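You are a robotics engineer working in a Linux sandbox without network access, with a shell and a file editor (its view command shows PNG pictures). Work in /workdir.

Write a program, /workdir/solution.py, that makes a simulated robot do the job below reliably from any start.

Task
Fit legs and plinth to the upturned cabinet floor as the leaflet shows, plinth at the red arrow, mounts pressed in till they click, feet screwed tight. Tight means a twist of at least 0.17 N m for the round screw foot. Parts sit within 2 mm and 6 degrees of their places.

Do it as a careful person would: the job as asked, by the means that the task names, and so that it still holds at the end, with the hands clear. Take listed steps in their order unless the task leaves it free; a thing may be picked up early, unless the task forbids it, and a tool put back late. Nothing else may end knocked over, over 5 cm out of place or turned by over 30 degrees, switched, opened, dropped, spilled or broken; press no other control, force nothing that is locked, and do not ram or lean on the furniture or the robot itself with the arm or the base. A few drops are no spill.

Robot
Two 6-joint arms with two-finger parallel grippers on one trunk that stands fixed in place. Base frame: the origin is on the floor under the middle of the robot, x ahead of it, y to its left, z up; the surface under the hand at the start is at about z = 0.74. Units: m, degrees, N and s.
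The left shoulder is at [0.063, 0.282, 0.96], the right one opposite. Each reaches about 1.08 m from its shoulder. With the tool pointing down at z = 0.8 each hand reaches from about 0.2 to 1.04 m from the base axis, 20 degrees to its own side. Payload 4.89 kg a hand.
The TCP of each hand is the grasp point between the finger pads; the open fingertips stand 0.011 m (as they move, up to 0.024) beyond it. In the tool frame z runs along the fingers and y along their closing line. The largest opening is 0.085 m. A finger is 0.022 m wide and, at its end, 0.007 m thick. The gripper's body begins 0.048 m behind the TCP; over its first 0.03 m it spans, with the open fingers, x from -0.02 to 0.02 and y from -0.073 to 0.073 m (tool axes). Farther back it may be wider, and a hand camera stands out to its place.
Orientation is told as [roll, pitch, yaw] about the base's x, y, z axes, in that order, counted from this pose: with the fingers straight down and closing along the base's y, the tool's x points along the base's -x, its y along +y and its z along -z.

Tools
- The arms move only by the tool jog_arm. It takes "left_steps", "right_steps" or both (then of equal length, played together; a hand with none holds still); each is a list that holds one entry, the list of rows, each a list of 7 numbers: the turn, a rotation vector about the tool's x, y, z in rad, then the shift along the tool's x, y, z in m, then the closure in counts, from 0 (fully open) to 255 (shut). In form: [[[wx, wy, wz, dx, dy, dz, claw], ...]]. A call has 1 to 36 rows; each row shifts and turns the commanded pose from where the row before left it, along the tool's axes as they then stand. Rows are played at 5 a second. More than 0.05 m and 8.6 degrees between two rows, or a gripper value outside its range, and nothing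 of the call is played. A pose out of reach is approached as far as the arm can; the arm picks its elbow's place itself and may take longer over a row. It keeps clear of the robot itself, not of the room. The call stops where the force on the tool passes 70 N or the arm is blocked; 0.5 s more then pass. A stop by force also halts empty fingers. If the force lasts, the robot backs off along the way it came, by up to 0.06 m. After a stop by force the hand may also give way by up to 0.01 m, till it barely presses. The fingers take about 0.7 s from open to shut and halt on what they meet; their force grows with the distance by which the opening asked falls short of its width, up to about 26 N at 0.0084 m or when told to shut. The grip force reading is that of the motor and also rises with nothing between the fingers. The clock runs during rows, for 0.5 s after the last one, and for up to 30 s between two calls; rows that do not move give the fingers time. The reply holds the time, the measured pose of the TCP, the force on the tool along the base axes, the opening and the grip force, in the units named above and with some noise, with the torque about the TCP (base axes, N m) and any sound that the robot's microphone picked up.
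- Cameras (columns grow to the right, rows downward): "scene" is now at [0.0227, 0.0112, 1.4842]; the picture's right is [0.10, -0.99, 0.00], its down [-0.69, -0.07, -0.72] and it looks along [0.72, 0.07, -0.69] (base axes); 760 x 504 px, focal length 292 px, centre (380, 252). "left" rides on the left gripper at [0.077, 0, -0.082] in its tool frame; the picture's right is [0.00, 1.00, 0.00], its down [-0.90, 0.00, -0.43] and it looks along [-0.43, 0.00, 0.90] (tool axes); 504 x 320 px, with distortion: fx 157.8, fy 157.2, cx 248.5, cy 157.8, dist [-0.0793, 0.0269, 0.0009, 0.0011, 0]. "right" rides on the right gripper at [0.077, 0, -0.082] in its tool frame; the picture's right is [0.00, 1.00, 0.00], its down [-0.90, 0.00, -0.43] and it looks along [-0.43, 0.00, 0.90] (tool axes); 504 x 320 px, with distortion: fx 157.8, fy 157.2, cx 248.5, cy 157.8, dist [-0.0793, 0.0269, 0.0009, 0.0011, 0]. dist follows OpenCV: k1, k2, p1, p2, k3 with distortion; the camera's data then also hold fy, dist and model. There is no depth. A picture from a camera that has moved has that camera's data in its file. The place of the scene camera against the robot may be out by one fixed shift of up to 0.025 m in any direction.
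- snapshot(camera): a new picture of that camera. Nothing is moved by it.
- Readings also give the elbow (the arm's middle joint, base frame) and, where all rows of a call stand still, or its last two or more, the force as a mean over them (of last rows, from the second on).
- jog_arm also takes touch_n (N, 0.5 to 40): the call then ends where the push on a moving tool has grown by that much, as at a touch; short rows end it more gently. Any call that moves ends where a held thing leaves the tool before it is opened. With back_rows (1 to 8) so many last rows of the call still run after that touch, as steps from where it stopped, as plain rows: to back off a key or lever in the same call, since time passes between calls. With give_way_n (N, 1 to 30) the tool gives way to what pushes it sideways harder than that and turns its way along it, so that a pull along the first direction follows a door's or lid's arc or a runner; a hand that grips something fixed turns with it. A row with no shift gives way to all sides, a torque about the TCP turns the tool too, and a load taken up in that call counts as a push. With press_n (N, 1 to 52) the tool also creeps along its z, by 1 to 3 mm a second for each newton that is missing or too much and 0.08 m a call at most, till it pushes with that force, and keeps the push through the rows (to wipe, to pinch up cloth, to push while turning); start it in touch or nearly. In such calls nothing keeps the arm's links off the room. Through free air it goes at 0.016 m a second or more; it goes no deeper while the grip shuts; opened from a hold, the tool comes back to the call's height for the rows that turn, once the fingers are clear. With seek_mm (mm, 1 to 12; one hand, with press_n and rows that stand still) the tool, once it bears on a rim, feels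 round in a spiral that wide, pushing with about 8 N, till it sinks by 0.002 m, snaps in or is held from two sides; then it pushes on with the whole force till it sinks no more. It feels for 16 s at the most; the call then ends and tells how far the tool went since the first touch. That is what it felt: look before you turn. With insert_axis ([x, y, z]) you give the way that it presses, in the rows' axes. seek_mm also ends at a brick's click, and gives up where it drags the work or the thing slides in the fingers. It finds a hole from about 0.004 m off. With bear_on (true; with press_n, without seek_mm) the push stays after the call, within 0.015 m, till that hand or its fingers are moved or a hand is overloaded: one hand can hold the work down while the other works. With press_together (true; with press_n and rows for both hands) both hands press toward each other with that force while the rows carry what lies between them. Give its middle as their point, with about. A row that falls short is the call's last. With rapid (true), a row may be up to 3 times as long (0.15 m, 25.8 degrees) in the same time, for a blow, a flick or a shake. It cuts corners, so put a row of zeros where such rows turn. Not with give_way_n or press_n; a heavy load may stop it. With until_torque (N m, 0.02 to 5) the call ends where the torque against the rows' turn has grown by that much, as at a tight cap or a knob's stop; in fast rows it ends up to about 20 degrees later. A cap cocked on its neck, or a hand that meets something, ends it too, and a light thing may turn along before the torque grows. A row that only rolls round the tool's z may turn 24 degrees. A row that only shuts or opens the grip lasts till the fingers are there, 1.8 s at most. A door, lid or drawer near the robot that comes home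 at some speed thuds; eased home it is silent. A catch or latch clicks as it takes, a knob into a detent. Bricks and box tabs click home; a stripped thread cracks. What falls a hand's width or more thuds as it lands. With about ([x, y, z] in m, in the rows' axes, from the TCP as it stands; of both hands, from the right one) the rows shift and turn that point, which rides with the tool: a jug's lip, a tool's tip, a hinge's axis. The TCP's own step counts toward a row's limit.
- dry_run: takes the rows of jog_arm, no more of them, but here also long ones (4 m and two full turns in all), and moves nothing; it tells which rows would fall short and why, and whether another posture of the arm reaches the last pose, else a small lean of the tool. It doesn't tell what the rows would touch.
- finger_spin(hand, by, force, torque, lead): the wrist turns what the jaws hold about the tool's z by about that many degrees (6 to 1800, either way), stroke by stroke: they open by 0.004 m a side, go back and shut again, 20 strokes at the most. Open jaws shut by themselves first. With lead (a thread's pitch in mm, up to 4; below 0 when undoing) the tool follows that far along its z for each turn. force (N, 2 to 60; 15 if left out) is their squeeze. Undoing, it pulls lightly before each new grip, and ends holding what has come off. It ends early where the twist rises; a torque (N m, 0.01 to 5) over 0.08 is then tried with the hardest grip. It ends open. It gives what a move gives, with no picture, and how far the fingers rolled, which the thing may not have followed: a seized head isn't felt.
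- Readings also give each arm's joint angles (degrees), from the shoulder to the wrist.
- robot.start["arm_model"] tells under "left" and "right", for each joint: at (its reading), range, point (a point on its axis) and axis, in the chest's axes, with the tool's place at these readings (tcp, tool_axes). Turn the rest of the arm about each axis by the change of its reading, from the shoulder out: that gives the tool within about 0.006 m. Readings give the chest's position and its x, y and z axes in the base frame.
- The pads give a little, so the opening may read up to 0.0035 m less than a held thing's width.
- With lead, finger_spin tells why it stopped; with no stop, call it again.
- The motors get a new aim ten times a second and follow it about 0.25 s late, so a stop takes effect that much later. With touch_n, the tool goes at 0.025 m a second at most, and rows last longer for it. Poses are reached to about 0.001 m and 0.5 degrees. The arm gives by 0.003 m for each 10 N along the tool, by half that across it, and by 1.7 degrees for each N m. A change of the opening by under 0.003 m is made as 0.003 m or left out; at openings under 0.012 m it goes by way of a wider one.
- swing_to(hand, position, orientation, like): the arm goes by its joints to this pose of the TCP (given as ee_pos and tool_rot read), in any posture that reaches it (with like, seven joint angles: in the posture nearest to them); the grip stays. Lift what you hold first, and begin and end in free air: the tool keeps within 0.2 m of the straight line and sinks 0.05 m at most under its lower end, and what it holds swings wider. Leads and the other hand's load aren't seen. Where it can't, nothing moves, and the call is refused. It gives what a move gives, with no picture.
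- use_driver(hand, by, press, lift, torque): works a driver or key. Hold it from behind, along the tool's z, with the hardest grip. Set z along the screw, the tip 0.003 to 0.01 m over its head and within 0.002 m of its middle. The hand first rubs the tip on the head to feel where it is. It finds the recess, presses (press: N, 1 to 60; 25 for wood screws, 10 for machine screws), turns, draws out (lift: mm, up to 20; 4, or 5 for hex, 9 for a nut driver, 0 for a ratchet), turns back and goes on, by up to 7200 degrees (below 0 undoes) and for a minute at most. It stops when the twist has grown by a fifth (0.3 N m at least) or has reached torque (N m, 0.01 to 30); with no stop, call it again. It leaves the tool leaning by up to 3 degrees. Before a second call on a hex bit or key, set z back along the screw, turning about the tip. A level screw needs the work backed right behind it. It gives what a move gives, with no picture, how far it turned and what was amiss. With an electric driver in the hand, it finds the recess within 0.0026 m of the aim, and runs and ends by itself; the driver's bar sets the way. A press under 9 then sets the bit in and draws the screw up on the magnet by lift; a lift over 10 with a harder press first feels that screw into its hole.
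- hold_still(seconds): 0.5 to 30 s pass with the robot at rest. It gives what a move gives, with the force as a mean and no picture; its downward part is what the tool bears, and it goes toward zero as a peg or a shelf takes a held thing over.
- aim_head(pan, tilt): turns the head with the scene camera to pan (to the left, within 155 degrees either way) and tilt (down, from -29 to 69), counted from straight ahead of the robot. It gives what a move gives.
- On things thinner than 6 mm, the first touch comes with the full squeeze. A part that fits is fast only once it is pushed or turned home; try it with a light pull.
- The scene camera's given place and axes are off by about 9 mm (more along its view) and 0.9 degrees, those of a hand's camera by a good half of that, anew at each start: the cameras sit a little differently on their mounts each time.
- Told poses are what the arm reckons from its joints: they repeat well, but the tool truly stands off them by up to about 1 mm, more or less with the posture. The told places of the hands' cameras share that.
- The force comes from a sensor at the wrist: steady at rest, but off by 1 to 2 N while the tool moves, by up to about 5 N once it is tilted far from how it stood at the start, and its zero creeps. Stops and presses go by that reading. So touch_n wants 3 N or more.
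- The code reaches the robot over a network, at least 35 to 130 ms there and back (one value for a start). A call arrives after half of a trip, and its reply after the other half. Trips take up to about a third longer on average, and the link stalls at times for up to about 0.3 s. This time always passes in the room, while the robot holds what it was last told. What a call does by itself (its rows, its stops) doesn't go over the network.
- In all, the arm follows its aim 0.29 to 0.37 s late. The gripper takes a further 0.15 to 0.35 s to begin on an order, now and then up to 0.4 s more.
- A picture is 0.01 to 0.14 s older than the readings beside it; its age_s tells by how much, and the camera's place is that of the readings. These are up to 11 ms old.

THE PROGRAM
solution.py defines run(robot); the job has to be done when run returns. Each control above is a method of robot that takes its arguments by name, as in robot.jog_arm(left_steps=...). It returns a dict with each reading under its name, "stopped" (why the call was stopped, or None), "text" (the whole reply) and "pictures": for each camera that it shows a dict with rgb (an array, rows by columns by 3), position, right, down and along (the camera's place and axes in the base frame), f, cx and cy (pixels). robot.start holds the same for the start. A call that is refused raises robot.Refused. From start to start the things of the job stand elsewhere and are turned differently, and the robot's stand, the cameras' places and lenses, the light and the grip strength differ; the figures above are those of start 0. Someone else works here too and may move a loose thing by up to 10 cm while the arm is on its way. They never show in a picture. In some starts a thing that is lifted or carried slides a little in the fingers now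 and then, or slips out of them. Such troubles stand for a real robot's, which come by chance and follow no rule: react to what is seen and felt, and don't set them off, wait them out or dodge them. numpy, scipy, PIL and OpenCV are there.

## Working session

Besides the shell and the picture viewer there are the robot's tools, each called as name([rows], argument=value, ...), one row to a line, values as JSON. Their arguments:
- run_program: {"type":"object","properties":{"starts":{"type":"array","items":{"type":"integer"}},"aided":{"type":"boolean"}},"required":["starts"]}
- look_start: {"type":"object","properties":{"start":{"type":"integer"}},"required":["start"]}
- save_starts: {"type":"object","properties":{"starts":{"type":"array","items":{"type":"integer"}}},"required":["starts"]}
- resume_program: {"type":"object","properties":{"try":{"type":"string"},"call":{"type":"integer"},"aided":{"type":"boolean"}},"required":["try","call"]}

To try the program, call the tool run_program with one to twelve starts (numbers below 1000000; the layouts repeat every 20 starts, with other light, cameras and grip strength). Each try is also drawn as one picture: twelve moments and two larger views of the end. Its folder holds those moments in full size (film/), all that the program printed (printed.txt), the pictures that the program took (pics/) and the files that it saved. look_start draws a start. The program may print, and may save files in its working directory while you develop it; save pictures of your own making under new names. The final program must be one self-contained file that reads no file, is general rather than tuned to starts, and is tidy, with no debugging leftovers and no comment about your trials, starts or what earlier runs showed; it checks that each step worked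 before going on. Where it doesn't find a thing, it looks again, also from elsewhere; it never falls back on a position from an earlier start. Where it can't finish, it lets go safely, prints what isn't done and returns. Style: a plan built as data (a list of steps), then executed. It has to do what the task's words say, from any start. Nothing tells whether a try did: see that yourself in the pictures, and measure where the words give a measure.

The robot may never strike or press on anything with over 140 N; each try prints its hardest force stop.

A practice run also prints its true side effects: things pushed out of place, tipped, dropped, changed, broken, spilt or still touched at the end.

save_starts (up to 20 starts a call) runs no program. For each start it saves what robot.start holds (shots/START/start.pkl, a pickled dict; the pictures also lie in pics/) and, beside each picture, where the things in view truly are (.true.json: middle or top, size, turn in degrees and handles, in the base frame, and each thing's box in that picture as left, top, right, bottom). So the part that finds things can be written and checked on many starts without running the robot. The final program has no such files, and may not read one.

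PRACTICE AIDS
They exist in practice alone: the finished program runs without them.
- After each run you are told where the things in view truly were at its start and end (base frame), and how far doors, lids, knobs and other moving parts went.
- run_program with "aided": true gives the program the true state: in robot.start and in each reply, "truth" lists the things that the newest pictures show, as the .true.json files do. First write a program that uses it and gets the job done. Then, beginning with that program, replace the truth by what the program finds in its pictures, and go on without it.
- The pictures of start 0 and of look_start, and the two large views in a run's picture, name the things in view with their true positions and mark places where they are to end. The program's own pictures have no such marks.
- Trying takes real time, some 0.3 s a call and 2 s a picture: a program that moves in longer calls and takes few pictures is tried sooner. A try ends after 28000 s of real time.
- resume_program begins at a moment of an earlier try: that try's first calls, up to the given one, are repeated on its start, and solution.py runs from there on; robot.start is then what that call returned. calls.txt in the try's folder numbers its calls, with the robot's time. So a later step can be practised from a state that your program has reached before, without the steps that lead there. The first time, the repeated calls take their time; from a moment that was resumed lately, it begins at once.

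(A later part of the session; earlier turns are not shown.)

```bash
cd /workdir; sed -n 1,270p dev/m7_job.py
```

```text
# --------------------------------------------------------------------- job

FLOOR_LOOKS = [(0, -25), (-60, -15), (-100, 0), (-20, 10), (55, 0)]
SIDE_LOOKS = [(-0.1, 0.26, 0, 5), (-0.03, 0.26, 35, -25), (0.14, 0.31, 0, -5),
              (0.14, 0.45, -25, -12), (-0.06, 0.44, -35, -25), (-0.1, 0.42, 0, 10)]
HOVER = 0.05
FINE = (3, 2, 2, 1.5, 1)
NUDGES = [(0, 0), (2.3, 0), (-2.3, 0), (0, 2.3), (0, -2.3)]
PASSING_COST = 3.5
THREAD_PITCH = 2 * MM
TWIST = 0.3


class Job:
    """The skills that the plan is made of."""

    def __init__(self, robot, plan):
        self.robot, self.plan = robot, plan
        self.arms = [Arm(robot, side) for side in ("left", "right")]
        self.bench = self.doubt = self.placed = None
        self.mistakes = []
        self.rng, self.setbacks = np.random.default_rng(0), 0

    # ---- finding things

    def sight_floor(self):
        """The floor's rough pose, from the head camera."""
        for pan in (None, 0, 25, -25):
            if pan is not None:
                for arm in self.arms:
                    arm.line(lifted(arm.aim, max(1.05 - arm.aim[2, 3], 0)), touch_n=9)
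                    arm.line(shift(0.45, 0.5 * arm.sign, 1.05) @ DOWN)
                self.robot.aim_head(pan=pan, tilt=45)
            score, floor = find_floor(View(self.robot.snapshot(camera="scene")["pictures"]["scene"]))
            if score > 0.75:
                return floor
        raise Trouble("the cabinet floor is not to be seen")

    def floor_views(self, arm, spin=0):
        self.bench.engage(arm)
        return [view for yaw, pitch in FLOOR_LOOKS
                for view in self.bench.look_at(arm, self.bench.floor.pose[:3, 3], yaw + spin, pitch, 0.24)]

    def side_views(self, arm, spin=0):
        return [view for x, y, yaw, pitch in SIDE_LOOKS
                for view in self.bench.look_at(arm, self.bench.floor.pose[:3, 3] + (x, y * arm.sign, 0), yaw + spin, pitch, 0.29)]

    def take_stock(self):
        """Finds the floor, calibrates the hand cameras on its holes, and finds the trays, the leaflet and the parts."""
        bench = self.bench = Bench(self.arms, self.sight_floor())
        views = {}
        for arm in self.arms:
            shots = self.floor_views(arm, 15 * self.setbacks)
            arm.offset, floor, count = calibrate(shots, bench.floor.pose)
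            if count < 16:
                raise Trouble("the floor's holes are not to be seen")
            if not views or apart(floor, bench.floor.pose)[0] > 8 * MM:
                bench.move_floor(placed(floor, np.r_[floor[:2, 3], FLOOR_Z]))
            arm.white, arm.bias = white_of(shots, floor), arm.bias + (floor - bench.floor.pose)[:3, 3]
            views[arm] = [View(v.picture, arm.offset, arm.white, v.hands, shift(*-arm.bias)) for v in shots] + self.side_views(arm)
        x, y = bench.floor.pose[:2, 3]
        bench.boards = [find_board(LEAFLET, sum(views.values(), []), shift(x + 0.22, y, TABLE_Z), 0.12)]
        for arm in self.arms:
            trays = [find_board(t, views[arm], shift(x, y + 0.31 * arm.sign, TABLE_Z + 9 * MM), 0.09) for t in TRAYS]
            bench.boards.append(max(trays, key=lambda t: t.score))
        self.update([(views[arm], (x + 0.02, y + 0.32 * arm.sign), (0.35, 0.34)) for arm in self.arms])

    def missing(self):
        """The shapes of the parts that the plan needs and that are not accounted for."""
        have = [p.shape for p in (*self.bench.loose, *self.bench.fitted, *(arm.part for arm in self.arms)) if p]
        return [step.shape for step in self.plan for _ in step.seats[have.count(step.shape):]]

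    def update(self, regions):
        """Brings the loose parts up to date in regions given as (views, centre, reach)."""
        bench = self.bench
        for (views, centre, reach), part in itertools.product(regions, list(bench.loose)):
            near = best_views(views, part.middle, 4)
            if part in bench.loose and len(near) > 1 and (np.abs(part.middle[:2] - centre) < reach).all():
                if best_fit(part.shape, [part.pose], near, bench.things(part)).score < 0.7 * min(part.score, 0.45):
                    bench.loose.remove(part)
        wanted, known = self.missing(), bench.things()
        candidates = [p for region in regions for p in likely_parts(wanted, *region, known)]
        for part, mistake in itertools.product(candidates, self.mistakes):
            if part.shape is mistake.shape and norm(part.middle - mistake.middle) < 0.025:
                part.score *= 0.8
        bench.loose += sift(candidates, wanted, known)

    def search(self, point):
        """Looks over the surroundings of a point for parts that have moved."""
        arm = self.arms[0] if point[1] > 0 else self.arms[1]
        self.bench.engage(arm)
        arm.fingers(OPEN)
        views = [view for yaw, pitch in ((-60, -20), (0, -28), (0, 5), (60, -20))
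                 for view in self.bench.look_at(arm, np.r_[point[:2], FLOOR_Z], yaw, pitch, 0.27)]
        self.update([(views, point[:2], (0.2, 0.2))])

    def survey(self):
        """Looks over the whole bench again, from new sides."""
        regions, spin = [], self.rng.uniform(-30, 30)
        for arm in self.arms:
            arm.fingers(OPEN)
            regions.append((self.floor_views(arm, spin) + self.side_views(arm, spin),
                            self.bench.floor.pose[:2, 3] + (0.02, 0.32 * arm.sign), (0.38, 0.36)))
        self.update(regions)

    def follow_floor(self, views, rough):
        """Brings the floor's pose up to date from views that show it near a rough pose; returns whether they do."""
        seen = refine(FLOOR, rough, views, self.bench.fitted, (5, 4, 3, 2, 1.5, 1), (4, 4, 0.1, 0.05, 0.05, 1.5))
        if match(FLOOR, seen, views, self.bench.fitted) < 0.36:
            return False
        self.bench.move_floor(shift(*seen[:2, 3], FLOOR_Z) @ turn("z", heading(seen)))
        return True

    def close_views(self, arm, part, yaws):
        """Up to two views of a part from close by."""
        self.bench.engage(arm)
        views = []
        for yaw in yaws:
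            if len(views) < 2:
                views += self.bench.look_at(arm, part.middle, yaw, -18, 0.16 + 0.7 * part.shape.radius)
        return views

    def inspect(self, arm, part):
        """Measures a loose part from close by; returns the views."""
        bench, shape = self.bench, part.shape
        views = self.close_views(arm, part, np.add((-45, 45, 0, 90, -90), self.rng.uniform(-25, 25) * bool(self.setbacks)))
        if views:
            poses = twins(shape, part.pose) + (guesses(shape, part.middle, views) if shape.radius < 0.06 else [])
            seen = best_fit(shape, poses, views, bench.things(part))
            if seen.score > 0.6 * min(part.score, 0.5):
                part.pose, part.score = seen.pose, seen.score
                return views
        bench.loose.remove(part)
        self.mistakes.append(part)
        self.doubt = part.middle
        raise Trouble(f"the {shape.name} is not where it seemed to be")

    def gauge(self, arm):
        """Measures how the part sits in the fingers, with the other hand's camera and the hand's own."""
        bench, watcher, shape, error = self.bench, self.bench.other(arm), arm.part.shape, np.zeros(3)
        bench.engage(arm)
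        for shows, post in itertools.islice(lookouts(bench, arm, watcher), self.setbacks, self.setbacks + 6):
            shows = min(shows, shows[::-1], key=lambda poses: apart(arm.aim, poses[0])[1])
            if bench.route(arm, shows[0]):
                bench.travel(arm, shows[0])
                if bench.route(watcher, post):
                    break
        else:
            raise Trouble(f"there is no room to look at the {shape.name} in the fingers")
        watcher.fingers(OPEN)
        bench.travel(watcher, post)
        views = [arm.look(arm), watcher.look(arm, error)]
        for quarter in (shows[1:7], shows[7:]):
            arm.play(quarter, rapid=True)
            views.append(watcher.look(arm, error))
        bench.park(watcher)
        seen = best_fit(shape, [arm.grip, *slips(shape, arm.grip, views[1::2])], views, (), (6, 2, 6, 4, 12, 8))
        if seen.score < 0.15:
            raise Trouble(f"the {shape.name} cannot be made out in the fingers")
        arm.grip = seen.pose

    # ---- taking hold

    def seat_pose(self, seat):
        return self.bench.floor.pose @ shift(*np.multiply(seat, MM))

    def places(self, arm, part, step, seat):
        """The options for bringing a part to its seat: by the grasp that the arm has on it, or else by every grasp."""
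        grasps = GRASPS[step.shape]
        tools, widths = (inv(arm.grip)[None], np.array([arm.gap])) if arm.part is part else (grasps.tools, grasps.widths)
        return place_options(self.bench, arm, part, self.seat_pose(seat), step.entry * MM + HOVER, tools, widths)

    def choose(self, step, seats):
        """Pairs the loose parts with the open seats; returns the easiest pair and the arm that fetches its part.

        A part that lies on the floor goes first, as it may be in the way of the others.
        """
        bench, own = self.bench, GRASPS[step.shape].costs
        parts = [p for p in bench.loose if p.shape is step.shape]
        parts = [p for p in parts if bench.floor.distance(p.middle) < p.shape.radius][:1 if self.setbacks < 4 else 0] or parts
        picks = [[pick_options(bench, arm, part).costs + own for arm in self.arms] for part in parts]
        places = [[self.places(arm, parts[0], step, seat).costs for arm in self.arms] for seat in seats]
        costs = np.array([[[min((pick[k] + place[k]).min(), pick[k].min() + min((place[1 - k] + own).min(), 30) + PASSING_COST, 99.0)
                            for k in (0, 1)] for place in places] for pick in picks])
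        costs += self.jitter(costs.shape)
        costs += np.array([[[0.5 * abs(p.middle[1] - arm.aim[1, 3] / 2 - 0.15 * arm.sign) for arm in self.arms]] for p in parts])
        i, j = min(zip(*linear_sum_assignment(costs.min(2))), key=lambda pair: costs[pair].min())
        return parts[i], seats[j], self.arms[costs[i, j].argmin()]

    def best_grasp(self, arm, part, step, seat):
        """Which grasp to take a loose part by, the tool's pose for it and the opening."""
        grasps, other = GRASPS[part.shape], self.bench.other(arm)
        picks = pick_options(self.bench, arm, part)
        costs = picks.costs + grasps.costs + self.jitter(len(grasps.costs))
        if np.isinf(costs).all():
            raise Trouble(f"the {part.shape.name} cannot be got at")
        direct, onward = costs + self.places(arm, part, step, seat).costs, self.places(other, part, step, seat).costs
        best = direct.argmin() if np.isfinite(direct).any() else costs.argmin()
        if direct.min() > costs.min() + (onward + grasps.costs).min() + PASSING_COST:
            found = passing(self.bench, part.shape, arm, list(zip(grasps.tools, grasps.widths)), costs, other, onward)
            best = found[0] if found else best
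        return best, picks.tools[best], picks.gaps[best]

    def take(self, arm, tool, width):
        """From the standoff, goes in to the tool pose and shuts the fingers on that width, or else backs out."""
        opening = arm.gap
        arm.trim(backed(tool, STANDOFF))
        if arm.push(tool[:3, 2] * STANDOFF, 7) < 3 * MM:
            arm.fingers(0)
            if abs(arm.gap - width) < 4.5 * MM:
                return
            arm.fingers(opening)
        arm.line(backed(tool, STANDOFF))
        raise Trouble("the fingers did not get round the part")

    def fetch(self, step, seats):
        """Picks up a part for one of the seats; returns the arm that holds it and that seat."""
        bench, shape = self.bench, step.shape
        if not any(p.shape is shape for p in bench.loose):
            self.survey()
            if not any(p.shape is shape for p in bench.loose):
                raise Trouble(f"no {shape.name} is to be found")
        part, seat, arm = self.choose(step, seats)
        arm.fingers(OPEN)
        views = self.inspect(arm, part)
        grasp, tool, gap = self.best_grasp(arm, part, step, seat)
        self.doubt = part.middle
        bench.travel(arm, backed(tool, STANDOFF))
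        view, others = arm.look(), bench.things(part)
        seen = refine(shape, part.pose, [*views, view], others, FINE, (3, 3, 3, 4, 4, 4))
        if match(shape, seen, [view], others) < 0.4 * min(part.score, 0.5):
            raise Trouble(f"the {shape.name} is no longer where it was")
        tool, part.pose = seen @ inv(part.pose) @ tool, seen
        arm.fingers(gap)
        self.take(arm, tool, GRASPS[shape].widths[grasp])
        bench.loose.remove(part)
        held = inv(GRASPS[shape].tools[grasp])
        arm.part, arm.grip = part, min(shape.alike(held), key=lambda grip: apart(arm.pose @ grip, seen)[1])
        arm.push(UP * 0.04, 25)
        self.doubt = None
        return arm, seat

    def hand_over(self, giver, take_costs):
        """Passes the part to the other hand; returns whether there was a way to."""
        bench, part = self.bench, giver.part
        taker, grasps = bench.other(giver), GRASPS[part.shape]
        if not (found := passing(bench, part.shape, giver, [(inv(giver.grip), giver.gap)], [0], taker, take_costs)):
            return False
        grasp, width = grasps.tools[found[1]], grasps.widths[found[1]]
        bench.travel(giver, found[2] @ inv(giver.grip))
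        taker.fingers(width + SPARE)
        bench.travel(taker, backed(giver.pose @ giver.grip @ grasp, STANDOFF))
        giver.settle()
        self.take(taker, giver.pose @ giver.grip @ grasp, width)
        taker.part, taker.grip = part, inv(grasp)
        self.let_go(giver)
        return True

    def let_go(self, arm, gap=None):
        arm.fingers(gap or arm.gap + SPARE)
        arm.push(-arm.aim[:3, 2] * STANDOFF, 12)

    def put_down(self, arm):
        """Lays what the arm holds on a free spot of the bench."""
        bench, (x, y) = self.bench, self.bench.floor.pose[:2, 3]
        tools = np.array([shift(x + dx, y + dy * arm.sign, 1) @ turn("z", yaw) @ DOWN for dx, dy, yaw in
                          itertools.product(np.linspace(-0.08, 0.12, 6), np.linspace(0, 0.48, 13), (-90, -45, 0, 45, 90))])
        middles, radii = arm.balls(arm.inverse(tools)[0], arm.gap, True)
        tools[:, 2, 3] -= (middles[..., 2] - radii).min(1) - FLOOR_Z - 0.025
```

```bash
cd /workdir; sed -n 271,520p dev/m7_job.py; cat dev/m8_plan.py; cat dev/debug.py dev/build.py dev/lib.py dev/ctx.sh dev/brief.sh dev/sub.py
```

```text
        q, reached = arm.inverse(tools)
        room = np.where(reached & arm.inverse(lifted(tools, 0.08))[1], bench.clearance(*arm.balls(q, arm.gap, True), bench.things()), -1)
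        tool = tools[(room - 0.01 * np.abs(np.abs(tools[:, 1, 3] - y) - 0.3)).argmax()]
        bench.engage(arm)
        bench.travel(arm, lifted(tool, 0.08))
        arm.push(-UP * 0.13, 5, 3 * MM)
        self.doubt = arm.pose[:3, 3]
        arm.fingers(arm.gap + 2 * SPARE)
        arm.line(lifted(tool, 0.08))

    # ---- fitting

    def carry(self, arm, step, seat):
        """Brings the part above its seat, through the other hand if need be; returns the arm and the part's goal."""
        for _ in range(3):
            self.gauge(arm)
            direct, other = self.places(arm, arm.part, step, seat), self.bench.other(arm)
            if direct.costs[0] > PASSING_COST:
                onward = self.places(other, arm.part, step, seat).costs
                if direct.costs[0] > (onward + GRASPS[step.shape].costs).min() + PASSING_COST and self.hand_over(arm, onward):
                    arm = other
                    continue
            if np.isinf(direct.costs[0]):
                break
            self.bench.travel(arm, lifted(direct.tools[0], step.entry * MM + HOVER))
            return arm, direct.tools[0] @ arm.grip
        self.put_down(arm)
        raise Trouble(f"the {step.shape.name} has to be taken another way")

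    def sight_seat(self, arm, step, goal):
        """The part's goal, corrected by where the hand's camera sees the floor and the thing that takes the part."""
        bench, view, before = self.bench, arm.look(), self.bench.floor.pose
        if not self.follow_floor([view], before) and not self.setbacks:
            raise Trouble("the floor is no longer where it was")
        goal = bench.floor.pose @ inv(before) @ goal
        host = min((p for p in bench.things() if p.shape is step.host), key=lambda p: norm(p.middle - goal[:3, 3]))
        others = [*bench.things(host), Part(step.shape, arm.pose @ arm.grip)]
        seen = refine(host.shape, host.pose, [view], others, FINE, SLACK[host.shape])
        move = seen @ inv(host.pose) if match(host.shape, seen, [view], others) > 0.25 else np.eye(4)
        entry = apply(move, goal[:3, 3] + UP * step.entry * MM / 2)
        return goal, placed(turn("z", heading(move)) @ goal, np.r_[entry[:2], goal[2, 3]])

    def insert(self, arm, step, target):
        """Pushes the part down onto its seat; where it bears on the rim, it feels for the way in or tries beside it."""
        def depth():
            return step.entry * MM - (arm.pose @ arm.grip - target)[2, 3]

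        def lower(force):
            arm.push(-UP * (way - depth() + (4 + 0.7 * force) * MM), force, 1.4 * MM)

        def home(margin):
            return arm.heard.count("snap") > clicks if step.click else way - margin < depth() < way + 4.5 * MM

        way, clicks = (step.entry - step.thread) * MM, arm.heard.count("snap")
        for nudge in NUDGES[:1 if step.feel else None]:
            arm.trim(lifted(target, (step.entry + 5) * MM) @ shift(*np.multiply(nudge, MM)) @ inv(arm.grip))
            lower(8 if step.feel else 4)
            if step.feel and depth() < 4 * MM:
                arm.play([arm.aim] * 2, press_n=9, seek_mm=5, insert_axis=list(map(float, -UP @ arm.aim[:3, :3])))
            for _ in range(2):
                if 4 * MM < depth() < way + 4.5 * MM and not home(2 * MM):
                    lower(step.force)
            if home(way / 2):
                return
            arm.push(UP * (depth() + 15 * MM), 14)
        raise Trouble(f"the {step.shape.name} does not go in")

    def place(self, step, seats):
        """Brings a part onto one of the seats and lets go of it."""
        arm = next((a for a in self.arms if a.part), None)
        if arm:
            seat = min(seats, key=lambda s: self.places(arm, arm.part, step, s).costs[0])
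        else:
            arm, seat = self.fetch(step, seats)
        arm, goal = self.carry(arm, step, seat)
        goal, target = self.sight_seat(arm, step, goal)
        self.insert(arm, step, target)
        self.bench.fitted.append(Part(step.shape, lifted(goal, step.thread * MM)))
        self.placed = arm, self.bench.fitted[-1], seat
        self.let_go(arm)

    def confirm(self, step, arm, part, seat):
        """Checks that a part sits on its seat or on the thread above it; one that does not counts as loose again."""
        bench, home = self.bench, placed(part.pose, self.seat_pose(seat)[:3, 3])
        poses = [lifted(home, height * MM) for height in range(0, step.thread + 1, 4)]
        for again in (False, True):
            views = self.close_views(arm, part, (-45, 45, 0, 90, -90)) if again else [arm.look()]
            seen = best_fit(part.shape, poses, views, bench.things(part), (2, 2, 3, 2, 2, 3))
            nearest = lifted(home, np.clip((seen.pose - home)[2, 3], 0, step.thread * MM))
            distance, degrees = apart(seen.pose, nearest)
            if seen.score > (0.2 if again else 0.3) and distance < 3.5 * MM and degrees < 5:
                part.pose = nearest if apart(part.pose, nearest)[0] > 3 * MM else part.pose
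                return
        bench.fitted.remove(part)
        bench.loose.append(Part(part.shape, seen.pose, 0.35))
        self.placed = None
        raise Trouble(f"the {part.shape.name} does not sit right")

    def stroke(self, arm, at, span, free):
        """Turns the gripped foot by span degrees, slowly after the first free ones, or till it bears the full twist.

        at gives the tool's pose for an angle. Returns how far it turned.
        """
        turned = 0.0
        while turned < span:
            pace, end = (arm.turning_pace(), min(span, free)) if turned < free else (3, span)
            angles = np.linspace(turned, end, int((end - turned) / pace) + 2)[1:]
            stopped = arm.play([lifted(at(a), -min(a / 20, 1) * MM) for a in angles], until_torque=0.16, rapid=pace > 8)
            turned = (heading(at(0) @ inv(arm.pose)) + 10) % 360 - 10 if stopped else end
            if stopped and "torque" not in stopped:
                raise Trouble(f"the foot is blocked: {stopped}")
            for _ in range(14 if stopped else 0):
                arm.settle()
                if arm.twist(self.placed[1].middle) > TWIST:
                    return turned
                turned += 1.5
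                arm.play([lifted(at(turned), -MM)])
        return turned

    def screw(self, step, foot, seat):
        """Screws a foot down its thread, stroke by stroke, till it is tight."""
        def height():
            return (foot.pose - self.seat_pose(seat))[2, 3]

        def at(degrees, sinking=1):
            sunk = min(THREAD_PITCH * degrees / 360 * sinking, height())
            return lifted(foot.pose, -sunk) @ turn("z", -degrees) @ grasp

        bench, grasps, home = self.bench, GRASPS[FOOT], lifted(foot.pose, -height())
        options = [place_options(bench, arm, foot, home, step.thread * MM, grasps.tools, grasps.widths) for arm in self.arms]
        costs = np.array([o.costs + grasps.costs + norm(arm.pose[:3, 3] - foot.middle) for arm, o in zip(self.arms, options)])
        k, best = np.unravel_index((costs + self.jitter(costs.shape)).argmin(), costs.shape)
        if np.isinf(costs[k, best]):
            raise Trouble("the foot cannot be got at")
        arm, grasp, gap = self.arms[k], inv(home) @ options[k].tools[best], options[k].gaps[best]
        ring = np.array(FOOT.alike(home)) @ grasp
        span = strokes(arm, ring, bench.effort(arm, ring, gap, step.thread * MM, foot))[0]
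        bench.engage(arm)
        arm.fingers(gap)
        bench.travel(arm, backed(at(0), STANDOFF))
        self.follow_floor([arm.look()], bench.floor.pose)
        self.take(arm, at(0), grasps.widths[best])
        try:
            while abs(arm.gap - grasps.widths[best]) < 4.5 * MM and height() > -5 * MM:
                turned = self.stroke(arm, at, span, 360 * height() / THREAD_PITCH - 110)
                foot.pose, held = lifted(foot.pose, -THREAD_PITCH * turned / 360), arm.twist(foot.middle)
                arm.fingers(gap)
                if turned < span or held - arm.twist(foot.middle) > 0.75 * TWIST:
                    arm.settle()
                    if held - arm.twist(foot.middle) > 0.75 * TWIST and height() < 2.5 * MM:
                        foot.pose = lifted(foot.pose, -height())
                        return
                    break
                self.listen()
                arm.play([at(a, 0) for a in np.linspace(turned, 0, int(turned / arm.turning_pace()) + 2)[1:]], rapid=True)
                arm.fingers(0)
            raise Trouble("the foot does not come tight")
        finally:
            self.let_go(arm, gap)

    def listen(self):
        if any("pop" in arm.heard for arm in self.arms):
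            raise Trouble("a mount has sprung out")

    def fit(self, step, seats):
        """Fits one part of a step; returns the seat that it filled."""
        if not self.placed:
            self.place(step, seats)
        arm, part, seat = self.placed
        if not step.click:
            self.confirm(step, arm, part, seat)
        if step.thread:
            self.screw(step, part, seat)
        self.listen()
        self.placed = None
        return seat

    # ---- setbacks

    def jitter(self, shape):
        """Random costs that grow with the setbacks, so that another way gets its turn."""
        return self.rng.uniform(0, 0.4 * self.setbacks, shape)

    def press_mounts(self):
        """Presses down on what stands on each site, the latest first, till the mount that sprang out clicks in again."""
        bench, arms = self.bench, [arm for arm in self.arms if not arm.part]
        sites = sorted((p for p in bench.fitted if p.shape is MOUNT), key=lambda p: norm(p.middle - bench.fitted[-1].middle))
        for mount in sites:
            top = max((p for p in bench.fitted if norm((p.pose - mount.pose)[:2, 3]) < 5 * MM), key=lambda p: p.bounds[1][2])
            gap, spot = 0.026 if top is mount else 0.01, shift(*mount.pose[:2, 3], top.bounds[1][2] + 0.02)
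            tools = np.array([spot @ turn("z", yaw) @ turn("y", -lean) @ DOWN @ shift(z=-fingertip(gap))
                              for yaw in (-30, 0, 30) for lean in range(0, 45, 5)])
            costs = np.array([bench.effort(arm, lifted(tools, -0.025), gap, 0.025, top) if top is not mount else
                              bench.effort(arm, tools, gap) for arm in arms])
            k, best = np.unravel_index(costs.argmin(), costs.shape)
            if np.isfinite(costs[k, best]):
                arm, clicks = arms[k], arms[k].heard.count("snap")
                bench.engage(arm)
                arm.fingers(gap)
                bench.travel(arm, tools[best])
                arm.push(-UP * 0.05, self.plan[0].force, 1.4 * MM)
                arm.line(tools[best])
                if arm.heard.count("snap") > clicks:
                    break
        for arm in self.arms:
            arm.heard = ""

    def recover(self):
        """Gets the hands clear after a setback, looks for what has moved or was dropped, and presses a sprung mount in."""
        bench = self.bench
        for arm in self.arms:
            arm.settle()
            if arm.part and arm.gap < EMPTY:
                arm.part, self.doubt = None, arm.pose[:3, 3]
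            if arm.pose[2, 3] < SAFE_Z + 0.03:
                arm.push(UP * 0.03, 15)
        holder = next((arm for arm in self.arms if arm.part), None)
        arm = bench.other(holder) if holder else min(self.arms, key=lambda a: norm(a.pose[:3, 3] - bench.floor.middle))
        arm.fingers(OPEN)
        views = self.floor_views(arm, self.rng.uniform(-20, 20))
        if views and not self.follow_floor(views, bench.floor.pose):
            self.follow_floor(views, find_board(FLOOR, views, bench.floor.pose, 0.12).pose)
        if holder and self.setbacks % 3 == 0:
            self.put_down(holder)
        if self.doubt is not None and not any(arm.part for arm in self.arms):
            point, self.doubt = self.doubt, None
            self.search(point)
        if any("pop" in arm.heard for arm in self.arms):
            self.press_mounts()

    def persist(self, action, *arguments):
        """Carries an action out, recovering from setbacks a number of times."""
        for self.setbacks in range(8):
            try:
                if self.setbacks and self.bench:
                    self.recover()
                return action(*arguments)
            except (Trouble, self.robot.Refused) as trouble:
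                print(f"setback: {trouble}")
        raise Trouble("too many setbacks")

    def stand_back(self):
        """Lays down whatever is still held and takes the hands clear."""
        for arm in self.arms:
            if arm.part:
                self.put_down(arm)
        for arm in self.arms:
            self.bench.park(arm)


# -------------------------------------------------------------------- plan

# A step fits parts of one shape to seats (mm, in the floor's frame). The part meets its host entry mm above the
# seat and is pushed down with force N. It may have pegs to feel for their holes with, it may have to click, and it
# may have to be screwed down the last thread mm.
Step = collections.namedtuple("Step", "shape seats host entry force feel click thread", defaults=(False, False, 0))

PLAN = [
    Step(MOUNT, [(x, y, 1.2) for x, y in SITES], FLOOR, entry=11, force=38, feel=True, click=True),
    Step(LEG, [(x, y, 27.3) for x, y in SITES], MOUNT, entry=19, force=12, feel=True),
    Step(CATCH, [(x, y, 49.6) for x, y in SITES[:2]], LEG, entry=39, force=8),
    Step(FOOT, [(x, y, 89.3) for x, y in SITES], LEG, entry=23, force=10, feel=True, thread=12),
    Step(PLINTH, [(0, -126, 0)], FLOOR, entry=22, force=12),
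    Step(VENT, [(0, -126, 54)], PLINTH, entry=50, force=12),
]

# How far (mm and degrees) a host may stand off its place.
SLACK = {FLOOR: (2, 2, 0.1, 0.05, 0.05, 0.5), MOUNT: (1.5, 1.5, 0.2, 0.2, 0.2, 1.5), LEG: (1.5, 1.5, 0.2, 1, 1, 2),
         PLINTH: (2, 2, 0.2, 0.5, 0.5, 0.5)}


def run(robot):
    job, todo = Job(robot, PLAN), [(step, list(step.seats)) for step in PLAN]
    try:
        job.persist(job.take_stock)
        for step, seats in todo:
            while seats:
                seats.remove(job.persist(job.fit, step, seats))
                print(f"{step.shape.name} fitted")
    except Trouble as trouble:
        print(f"stopped: {trouble}; not fitted:", ", ".join(f"{len(seats)} x {step.shape.name}" for step, seats in todo if seats))
    if job.bench:
        try:
            job.persist(job.stand_back)
        except Trouble:
            print("the hands could not be taken clear")

# ======================= development hooks (not part of the final program)
import pickle, time, traceback, sys, warnings; warnings.simplefilter('ignore')
from PIL import Image
np.set_printoptions(suppress=True, linewidth=200, precision=1)
< truncated lines 292-297 >
...__(s, name):
        def f(**k):
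            STATE['calls'] += 1
            rep = getattr(s.r, name)(**k); STATE['t'] = rep.get('t', STATE['t'])
            if name == 'snapshot':
                STATE['truth'] = rep.get('truth', [])
            s.last = rep
            extra = [l for l in rep['text'].split('\n') if not l.startswith(('left_', 'right_', 't:', 'chest', 'head ', 'left joints', 'right joints'))]
            extra = [l for l in extra if 'as much as was asked' not in l and 'torque grew' not in l]
            if name != 'snapshot' and extra: log('>>', name, {a: b for a, b in k.items() if 'steps' not in a}, extra)
            return rep
        return f
def crop(view, parts, tag, w=130, size=390):
    c = np.round(view.project(parts[0].middle)); w = 260 if parts[0].shape in (PLINTH, FLOOR) else 180 if parts[0].shape is VENT else w; sc = size / w
    if parts[0].shape in (PLINTH, FLOOR): c = np.clip(c, (130, 130), (374, 190))
    x0, y0 = c - w / 2
    im = cv2.warpAffine(view.picture['rgb'], np.array([[sc, 0, -x0 * sc], [0, sc, -y0 * sc]], float), (size, size), flags=cv2.INTER_CUBIC)
    im = (255 * (im / 255.) ** .75).astype(np.uint8)
    for p, col in zip(parts, ((255, 0, 255), (0, 255, 255))):
        e = visible(p.shape, p.pose, view, [q for q in parts if q is not p])[0]
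        for q in (view.project(apply(p.pose, p.shape.points[e])) - (x0, y0)) * sc: cv2.circle(im, (int(round(q[0])), int(round(q[1]))), 1, col, -1)
    im = im[::-1, ::-1].copy(); cv2.putText(im, '%d %s' % (STATE['calls'], tag), (3, 16), 0, .55, (255, 255, 0), 2)
    return im
def shot(views, parts, tag, w=130):
    Image.fromarray(np.hstack([crop(v, parts, tag, w) for v in views])).save('dbg_%04d_%s.jpg' % (STATE['calls'], tag.split()[0]), quality=88)
def true_of(part):
    T = [t for t in STATE['truth'] if t['name'].endswith(part.shape.name)]
    if not T: return ''
    t = min(T, key=lambda t: norm(part.middle - t['centre']))
    return 'err %s tilt %.1f/%s yaw %.0f/%s' % ((part.middle - t['centre']) * 1e3, angle(part.pose[:3, 2], UP), t.get('tilt'), heading(part.pose), t.get('yaw'))
def hook(cls, name, before=None, after=None):
    f = getattr(cls, name)
    def g(self, *a, **k):
        ctx = before(self, *a, **k) if before else None
        STATE['depth'] += 1
        try: r = f(self, *a, **k)
        except Trouble as e:
            if not getattr(e, 'told', 0): log('!!', name, e); e.told = 1
            raise
        finally: STATE['depth'] -= 1
        if after: after(self, r, ctx, *a, **k)
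        return r
    setattr(cls, name, g)
_match, _look = match, Arm.look
def match(shape, pose, views, others=()):
    s = _match(shape, pose, views, others); STATE['last'] = dict(part=Part(shape, pose, s), views=views); return s
def look(self, *a):
    v = STATE['view'] = _look(self, *a); v.call = STATE['calls']; v.side = self.side; v.truth = STATE['truth']; return v
Arm.look = look
def dump(job):
    S = dict(arms=[{k: v for k, v in vars(a).items() if k not in ('robot', 'part')} | dict(held=a.part and (a.part.shape.name, a.part.score)) for a in job.arms],
             floor=job.bench.floor.pose, boards=[(p.shape.name if p.shape is LEAFLET else TRAYS.index(p.shape), p.pose) for p in job.bench.boards],
             loose=[(p.shape.name, p.pose, p.score) for p in job.bench.loose], fitted=[(p.shape.name, p.pose) for p in job.bench.fitted], t=STATE['t'])
    pickle.dump(S, open('state_%04d.pkl' % STATE['calls'], 'wb'))
def restore(robot, path):
    S = pickle.load(open(path, 'rb')); SH = {s.shape.name: s.shape for s in PLAN} | dict(leaflet=LEAFLET) | dict(enumerate(TRAYS))
    _init, Arm.__init__ = Arm.__init__, lambda *a: None
    job = Job(robot, PLAN); Arm.__init__ = _init
    for a, d in zip(job.arms, S['arms']):
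        vars(a).update(d); a.robot = robot; a.part = d['held'] and Part(SH[d['held'][0]], np.eye(4), d['held'][1])
        if a.bias.ndim == 2: a.bias = (a.bias @ S['floor'] - S['floor'])[:3, 3]
    b = job.bench = Bench(job.arms, S['floor']); b.boards = [Part(SH[n], p) for n, p in S['boards']]
    b.loose = [Part(SH[n], p, s) for n, p, s in S['loose']]; b.fitted = [Part(SH[n], p) for n, p in S['fitted']]
    STATE['calls'] = int(path[-8:-4]); return job
def record(**k):
    with open('rec.pkl', 'ab') as f: pickle.dump(dict(call=STATE['calls'], truth=STATE['truth'], **k), f)
def meta(v): return dict(hands=v.hands, frame=v.frame, told=v.told, pose=v.pose, white=v.white, call=v.call, side=v.side, shared=v.error is not None, truth=v.truth)
def things(job, but=None): return [(TRAYS.index(p.shape) if p.shape in TRAYS else p.shape.name, p.pose) for p in job.bench.things(but)]
def fmt(a): return 'F %s T %s gap %.1f' % (a.force, np.array2string(a.torque, precision=2), a.gap * 1e3)
def gauged(s, r, c, arm):
    L = STATE['last']; sh = arm.part.shape
    log('gauge %.2f' % L['part'].score, pp(placed(arm.grip @ inv(c), apply(arm.grip, sh.middle) - apply(c, sh.middle))), 'bias', L['views'][1].error * 1e3, 'gap %.1f' % (arm.gap * 1e3), 'z %.0f' % (arm.pose[2, 3] * 1e3), true_of(Part(sh, shift(*arm.bias) @ arm.pose @ arm.grip)))
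    shot(L['views'], [L['part']], 'gauge', 110); record(kind='gauge', shape=sh.name, nominal=c, grip=arm.grip, views=[meta(v) for v in L['views']], tool=shift(*arm.bias) @ arm.pose)
def sighted(s, r, c, arm, step, goal):
    L = STATE['last']; held = Part(step.shape, arm.pose @ arm.grip)
    log('seat %.2f' % L['part'].score, 'floor', (r[0] - goal)[:3, 3] * 1e3, '%.1f' % heading(r[0] @ inv(goal)), 'host', (r[1] - r[0])[:3, 3] * 1e3, '%.1f' % heading(r[1] @ inv(r[0])), 'tool', arm.side, pp(arm.pose @ DOWN), true_of(Part(step.shape, shift(*arm.bias) @ held.pose)))
    shot([STATE['view']], [L['part'], held], 'seat'); record(kind='seat', shape=step.shape.name, view=meta(STATE['view']), goal=r[0], target=r[1], held=held.pose, things=things(s), floor=c)
hook(Job, 'fit', lambda s, step, seats: (dump(s), log('FIT', step.shape.name, len(seats), 'setbacks', s.setbacks)))
hook(Job, 'update', None, lambda s, r, c, regions: log('update', [(p.shape.name, round(float(p.score), 2), *map(int, p.middle[:2] * 1e3)) for p in s.bench.loose], 'missing', [m.name for m in s.missing()]))
hook(Job, 'take_stock', None, lambda s, r, c: log('stock', pp(s.bench.floor.pose), [(a.bias * 1e3, a.offset[:3] * 1e3) for a in s.arms], [(round(float(p.score), 2), pp(p.pose)) for p in s.bench.boards]))
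hook(Job, 'choose', None, lambda s, r, c, *a: log('choose', r[2].side, pp(r[0].pose), '%.2f' % r[0].score, r[1]))
hook(Job, 'inspect', lambda s, arm, part: part.pose, lambda s, r, c, arm, part: (log('inspect %.2f' % part.score, pp(part.pose), 'moved %.1f' % (norm(apply(c, part.shape.middle) - part.middle) * 1e3), true_of(part)), shot(r, [part], 'inspect'), record(kind='inspect', shape=part.shape.name, before=c, after=part.pose, views=[meta(v) for v in r], things=things(s, part))))
hook(Job, 'best_grasp', None, lambda s, r, c, arm, part, *a: log('grasp', pp(GRASPS[part.shape].tools[r[0]] @ DOWN), 'tool', pp(r[1] @ DOWN), 'gap %.0f' % (r[2] * 1e3)))
hook(Job, 'take', lambda s, arm, tool, w: log('take, last match %.2f' % STATE['last']['part'].score, true_of(STATE['last']['part'])), lambda s, r, c, arm, tool, w: log('took', pp(inv(tool) @ arm.pose), fmt(arm), 'want %.1f' % (w * 1e3)))
hook(Job, 'gauge', lambda s, arm: arm.grip, gauged)
hook(Job, 'sight_seat', lambda s, *a: s.bench.floor.pose, sighted)
hook(Arm, 'push', None, lambda a, r, c, way, force, *x: (r or a.part and 'target' in STATE) and log('push', way * 1e3, force, 'short %.1f' % (r * 1e3), fmt(a), pp(inv(STATE['target']) @ a.pose @ a.grip) if a.part and 'target' in STATE else ''))
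def confirmed(s, r, c, step, arm, part, seat):
    L = STATE['last']; log('confirm %.2f' % L['part'].score, len(L['views']), pp(inv(placed(part.pose, s.seat_pose(seat)[:3, 3])) @ L['part'].pose), true_of(Part(part.shape, shift(*arm.bias) @ L['part'].pose))); shot(L['views'], [L['part']], 'confirm')
hook(Job, 'confirm', None, confirmed)
hook(Job, 'stroke', lambda s, arm, *a: (arm.force, STATE.update(tw=[])), lambda s, r, c, arm, at, span, free: log('stroke', arm.side, 'span %d free %.0f turned %.0f' % (span, free, r), 'F0', c[0], fmt(arm), 'twist %.2f' % _twist(arm, s.placed[1].middle), 'lean %.0f' % angle(arm.pose[:3, 2], -UP), ' '.join('%.2f' % t for t in STATE['tw'])))
_twist = Arm.twist
hook(Arm, 'twist', None, lambda a, r, c, *x: STATE['tw'].append(r))
hook(Job, 'follow_floor', lambda s, *a: s.bench.floor.pose, lambda s, r, c, views, rough: (not r or len(views) > 1 or s.placed) and log('follow', r, len(views), '%.2f' % STATE['last']['part'].score, pp(placed(s.bench.floor.pose @ inv(c), (s.bench.floor.pose - c)[:3, 3]))))
for _n in ('hand_over', 'put_down', 'recover', 'search', 'survey', 'screw', 'press_mounts'):
    if hasattr(Job, _n): hook(Job, _n, lambda s, *a, _n=_n: log(_n.upper()))
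hook(Bench, 'travel'); hook(Job, 'carry'); hook(Job, 'fetch')
#EXPERIMENT
hook(Job, 'insert', lambda s, arm, step, target: STATE.update(target=target), lambda s, r, c, *a: (log('inserted'), STATE.pop('target')))
_run = run
def run(robot):
    t0 = time.time(); robot = Spy(robot)
    try:
        if RESUME:
            job = restore(robot, RESUME); n = 0
            for step in PLAN:
                seats = [s for s in step.seats if not any(p.shape is step.shape and norm((p.pose - job.seat_pose(s))[:3, 3]) < .01 for p in job.bench.fitted)]
                while seats and n < LIMIT:
                    seats.remove(job.persist(job.fit, step, seats)); print(step.shape.name, 'fitted'); n += 1
            job.stand_back()
        else: _run(robot)
    except Exception: log(traceback.format_exc()); print(traceback.format_exc()[-700:])
    log('END wall %.0f' % (time.time() - t0))
import glob,sys,re,os
src=''.join(open(f).read().strip('\n')+'\n\n\n' for f in sorted(glob.glob('/workdir/dev/m[0-9]_*.py'))).rstrip('\n')+'\n'
if sys.argv[1]=='debug':
    src+='\nRESUME, LIMIT = %r, %s\n'%(('/workdir/runs/'+sys.argv[2]) if len(sys.argv)>2 else None, sys.argv[3] if len(sys.argv)>3 else 99)+open('/workdir/dev/debug.py').read().replace('#EXPERIMENT',open(os.environ['EXP']).read() if 'EXP' in os.environ else '')
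open('/workdir/solution.py','w').write(src); compile(src,'solution.py','exec'); print(src.count('\n'),'lines')
import glob, pickle, sys, time
sys.path.insert(0,'/workdir/dev')
from mont import mont
for _f in sorted(glob.glob('/workdir/dev/m[0-9]_*.py')):
    exec(compile(open(_f).read(), _f, 'exec'), globals())
def overlay(view, parts, others=None, sc=3, box=None, gamma=.8, col=(255,0,255)):
    im=view.picture['rgb']
    if box is None: box=(0,0,im.shape[1],im.shape[0])
    x0,y0,w,h=box
    im=cv2.warpAffine(im,np.array([[sc,0,-x0*sc],[0,sc,-y0*sc]],float),(int(w*sc),int(h*sc)),flags=cv2.INTER_CUBIC)
    im=(255*(im/255.)**gamma).astype(np.uint8)
    for p in parts:
        e,o,_=visible(p.shape,p.pose,view,[q for q in (parts if others is None else others) if q is not p])
        for q in (view.project(apply(p.pose,p.shape.points[e]))-(x0,y0))*sc:
            cv2.circle(im,(int(round(q[0])),int(round(q[1]))),1 if sc>2.5 else 0,col,-1)
    return im[::-1,::-1].copy() if view.hands else im
def closeup(view, part, w=90, sc=4, others=(), h=None, **k):
    h=h or w
    c=np.round(view.project(part.middle))
    return overlay(view,[part],others,sc,(c[0]-w/2,c[1]-h/2,w,h),**k)
def pp(T): return '%s %s'%(np.round(T[:3,3]*1e3,1),np.round(Rotation.from_matrix(T[:3,:3]).as_euler('xyz',degrees=True),1))

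def toolT(s):
    T=np.eye(4); T[:3,:3]=s['R']; T[:3,3]=s['p']; return T

NAMES={'green plinth':PLINTH,'grey leg mount':MOUNT,'orange plinth catch':CATCH,'round screw foot':FOOT,'silver plinth vent':VENT,'square black leg':LEG}
def load(n,tags=('survey',)):
    d=pickle.load(open(f'/workdir/data/s{n}.pkl','rb')); cal=pickle.load(open('/workdir/data/cal.pkl','rb'))[n]
    V={side:[View(s,cal[side][0],cal[side][2],[(toolT(s),s['gap'])]) for s in d['shots'] if s['side']==side and s['tag'] in tags] for side in cal}
    return V,cal,[t for t in d['truth'] if t['name'] in NAMES]

import json, os
from PIL import Image
def pics(run):
    """[(call, side, picture)] of a run's hand pictures"""
    d='/workdir/runs/'+run
    calls=[int(l.split()[0]) for l in open(d+'/calls.txt') if 'snapshot' in l]
    files=sorted([f for f in glob.glob(d+'/pics/*.png') if not os.path.basename(f).startswith('000_')],key=lambda f:int(os.path.basename(f).split('_')[0]))
    out=[]
    for c,f in zip(calls,files):
        out.append((c,f[:-4].split('_')[-1],f))
    return out
def picture(f):
    p=json.load(open(f[:-4]+'.json')); p['rgb']=np.array(Image.open(f).convert('RGB')); return p
CAMT=np.eye(4); _a=np.radians(25.5); CAMT[:3]=np.column_stack([(0,1,0),(-np.cos(_a),0,-np.sin(_a)),(-np.sin(_a),0,np.cos(_a)),(0.077,0,-0.082)])
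def view_of(f,offset=np.zeros(6),white=np.ones(3),gap=.085):
    p=picture(f); v=View(p); return View(p,offset,white,[(v.told@inv(CAMT),gap)])

SH={s.name:s for s in (MOUNT,LEG,CATCH,FOOT,VENT,PLINTH,LEAFLET,FLOOR)}|dict(enumerate(TRAYS))|{'tray':TRAYS[0]}
def records(run):
    out=[]
    with open(f'/workdir/runs/{run}/rec.pkl','rb') as f:
        while True:
            try: out.append(pickle.load(f))
            except EOFError: return out
@functools.lru_cache(None)
def picfiles(run): return {c:f for c,s,f in pics(run)}
def rebuild(run,m,error=None):
    v=View(picture(picfiles(run)[m['call']]),np.zeros(6),m['white'],m['hands'],m['frame'],error if m['shared'] else None); v.pose=m['pose']; return v
def restore(path):
    S = pickle.load(open('/workdir/runs/'+path+'.pkl', 'rb'))
    _init, Arm.__init__ = Arm.__init__, lambda *a: None
    job = Job(None, PLAN); Arm.__init__ = _init
    for a,d in zip(job.arms,S['arms']):
        vars(a).update(d); a.part = d['held'] and Part(SH[d['held'][0]], np.eye(4), d['held'][1])
    b = job.bench = Bench(job.arms, S['floor']); b.boards = [Part(SH[n], p) for n, p in S['boards']]
    b.loose = [Part(SH[n], p, s) for n, p, s in S['loose']]; b.fitted = [Part(SH[n], p) for n, p in S['fitted']]
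    return job
np.set_printoptions(suppress=True,linewidth=200,precision=1)
#!/bin/bash
# ctx.sh RUN FROM TO : compact log of calls FROM..TO
awk -v a=$2 -v b=$3 '$1>=a && $1<=b' runs/$1/log.txt | sed -E "s/>> ([a-z_]+) \{[^}]*\}/>> \1/; s/ +/ /g; s/\[ /[/g; s/the (left|right) tool went since the first touch//; s/; the commanded pose.*//; s/ bias \[[^]]*\]//" | cut -c1-${4:-230}
#!/bin/bash
# brief.sh RUN : compact log
grep -v -E "choose|grasp |take, |took|update|stock|settled|inserted|hover \(0, 0\)|push \[ ?0\. +0\. " runs/$1/log.txt | sed -E "s/>> jog_arm \{[^}]*\}/>>/; s/ T \[[^]]*\]//; s/ +/ /g; s/\[ /[/g; s/the (left|right) tool went since the first touch//; s/stopped in row . \((left|right) hand\): //; s/; the commanded pose.*//" | cut -c1-200
def sub(f,a,b):
    s=open('/workdir/dev/'+f).read(); assert s.count(a)==1,(f,a,s.count(a)); open('/workdir/dev/'+f,'w').write(s.replace(a,b))
```

```bash
cd /workdir; grep -n '!!' runs/018_start129/log.txt | cut -c1-200; dev/ctx.sh 018_start129 830 930 260; ls runs/018_start129 | tr '\n' ' ' | cut -c1-2500
```

```text
49: 320  507.8          !! travel the arm did not get to its place
59: 354  552.4          !! travel the arm did not get to its place
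70: 390  610.2          !! travel the arm did not get to its place
80: 424  655.1          !! travel the arm did not get to its place
91: 462  716.6          !! travel the arm did not get to its place
189: 895 1443.1          !! travel the arm did not get through: stopped in row 18 (right hand): the held thing left the tool; the commanded pose is now the measured one
197: 945 1525.2      !! insert the arm did not get to its place
205: 986 1591.7      !! insert the arm did not get to its place
224:1068 1730.5      !! insert the arm did not get to its place
232:1102 1793.0        !! travel the arm did not get to its place
265:1251 2140.6    !! fit a mount has sprung out
287:1348 2304.5      !! sight_seat the floor is no longer where it was
297:1396 2387.5      !! insert the foot does not go in
307:1445 2472.0      !! insert the foot does not go in
319:1495 2558.7        !! travel the arm did not get through: stopped in row 3 (right hand): the force on the tool changed by as much as was asked; the commanded pose now lies on the row's line, as fa
331:1555 2643.9        !! take the fingers did not get round the part
343:1610 2721.9        !! take the fingers did not get round the part
353:1659 2794.8        !! travel the arm did not get through: stopped in row 7 (right hand): the force on the tool changed by as much as was asked; the commanded pose now lies on the row's line, as fa
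371:1744 2925.9      !! insert the foot does not go in
 833 1335.3 inspect 0.41 [683.3 200.5 749.1] [-0.3 -0.2 -90.3] moved 0.5 err [-1.7 0.6 0. ] tilt 0.4/0 yaw -90/-90.0
 833 1335.3 grasp [0. 0. 25.8] [0. 0. 90.] tool [683.5 200.6 774.9] [-0.2 0.3 -0.3] gap 50
 838 1341.8 take, last match 0.56 err [-1.7 0.6 0. ] tilt 0.5/0 yaw -90/-90.0
 844 1350.2 took [-0.1 -0.1 0.2] [-0.1 -0.3 -0.2] F [0.4 0.9 1.2] T [-0.12 0.04 0. ] gap 38.8 want 38.6
 860 1374.8 gauge 0.59 [-0.4 -0. 0.4] [0. -0.2 0.1] gap 38.8 z 911 err [1.7 -0.4 -1.8] tilt 50.2/50 yaw 90/90.0
 863 1382.4 seat 0.45 floor [0.3 -0.6 0. ] 0.2 host [-0.8 0.5 0. ] 0.3 tool left [706.7 -125.8 924.5] [0.1 -0.1 -0.2] err [0. 1.2 -0.8] tilt 0.3/2 yaw -90/-90.0
 868 1395.2 push [-0. -0. -51.2] 4 short 8.7 F [0.8 1.1 1.2] T [-0.16 0.09 0.02] gap 38.8 [0.1 0.3 1.4] [0.2 0.1 -0.1]
 868 1395.2 inserted
 872 1400.4 confirm 0.61 1 [-0.3 -0.2 -0.2] [0.9 0.5 0.4] err [-1.2 0.8 -1.7] tilt 1.1/0 yaw -90/-90.0
 872 1400.4 FIT foot 4 setbacks 0
 872 1400.4 choose right [744.4 -363.6 773.9] [-1.1 -1.8 -1.4] 0.43 (98, -78, 89.3)
 881 1419.0 inspect 0.42 [746. -365.1 770.7] [15.1 1.8 -151.7] moved 4.7 err [1. -2.5 -3.3] tilt 15.2/0 yaw -152/-87.0
 881 1419.0 grasp [0. -1.1 14.9] [0. 7. -90.] tool [744.6 -362.6 785.4] [-3.5 -7.8 -41.9] gap 62
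 886 1426.0 take, last match 0.48 err [1.2 -2.5 -3.6] tilt 15.7/0 yaw -151/-87.0
 893 1435.5 took [-0. -0. -0.8] [-0.1 -0. 0.1] F [-2.6 -0.6 1.7] T [0.29 -0.55 0.03] gap 51.1 want 50.8
 895 1443.1 >> jog_arm ['heard: thud', 'stopped in row 18 (right hand): the held thing left the tool
 895 1443.1 !! travel the arm did not get through: stopped in row 18 (right hand): the held thing left the tool
 895 1443.1 RECOVER
 919 1477.4 follow False 5 0.13 [0. 0. 0.] [0. 0. -0.]
 919 1477.4 follow False 5 0.05 [0. 0. 0.] [0. 0. -0.]
 919 1477.4 FIT foot 4 setbacks 1
calls.txt dbg_0079_inspect.jpg dbg_0107_gauge.jpg dbg_0111_seat.jpg dbg_0131_inspect.jpg dbg_0160_gauge.jpg dbg_0164_seat.jpg dbg_0183_inspect.jpg dbg_0214_gauge.jpg dbg_0218_seat.jpg dbg_0495_inspect.jpg dbg_0521_gauge.jpg dbg_0549_gauge.jpg dbg_0553_seat.jpg dbg_0572_inspect.jpg dbg_0597_gauge.jpg dbg_0600_seat.jpg dbg_0609_confirm.jpg dbg_0616_inspect.jpg dbg_0642_gauge.jpg dbg_0645_seat.jpg dbg_0654_confirm.jpg dbg_0662_inspect.jpg dbg_0688_gauge.jpg dbg_0691_seat.jpg dbg_0700_confirm.jpg dbg_0707_inspect.jpg dbg_0730_gauge.jpg dbg_0761_gauge.jpg dbg_0764_seat.jpg dbg_0773_confirm.jpg dbg_0780_inspect.jpg dbg_0808_gauge.jpg dbg_0812_seat.jpg dbg_0822_confirm.jpg dbg_0833_inspect.jpg dbg_0860_gauge.jpg dbg_0863_seat.jpg dbg_0872_confirm.jpg dbg_0881_inspect.jpg dbg_0934_gauge.jpg dbg_0938_seat.jpg dbg_0982_gauge.jpg dbg_0985_seat.jpg dbg_1038_inspect.jpg dbg_1064_gauge.jpg dbg_1067_seat.jpg dbg_1163_gauge.jpg dbg_1166_seat.jpg dbg_1175_confirm.jpg dbg_1286_confirm.jpg dbg_1315_inspect.jpg dbg_1344_gauge.jpg dbg_1386_gauge.jpg dbg_1390_seat.jpg dbg_1435_gauge.jpg dbg_1439_seat.jpg dbg_1493_inspect.jpg dbg_1542_inspect.jpg dbg_1597_inspect.jpg dbg_1657_inspect.jpg dbg_1706_inspect.jpg dbg_1734_gauge.jpg dbg_1738_seat.jpg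 film film.png log.txt pics printed.txt rec.pkl solution.py state_0072.pkl state_0120.pkl state_0172.pkl state_0226.pkl state_0341.pkl state_0377.pkl state_0411.pkl state_0449.pkl state_0485.pkl state_0562.pkl state_0609.pkl state_0654.pkl state_0700.pkl state_0773.pkl state_0822.pkl state_0872.pkl state_0919.pkl state_0966.pkl state_1031.pkl state_1143.pkl state_1276.pkl state_1304.pkl state_1371.pkl state_1418.pkl state_1485.pkl state_1534.pkl state_1590.pkl state_1647.pkl state_1699.pkl 
```

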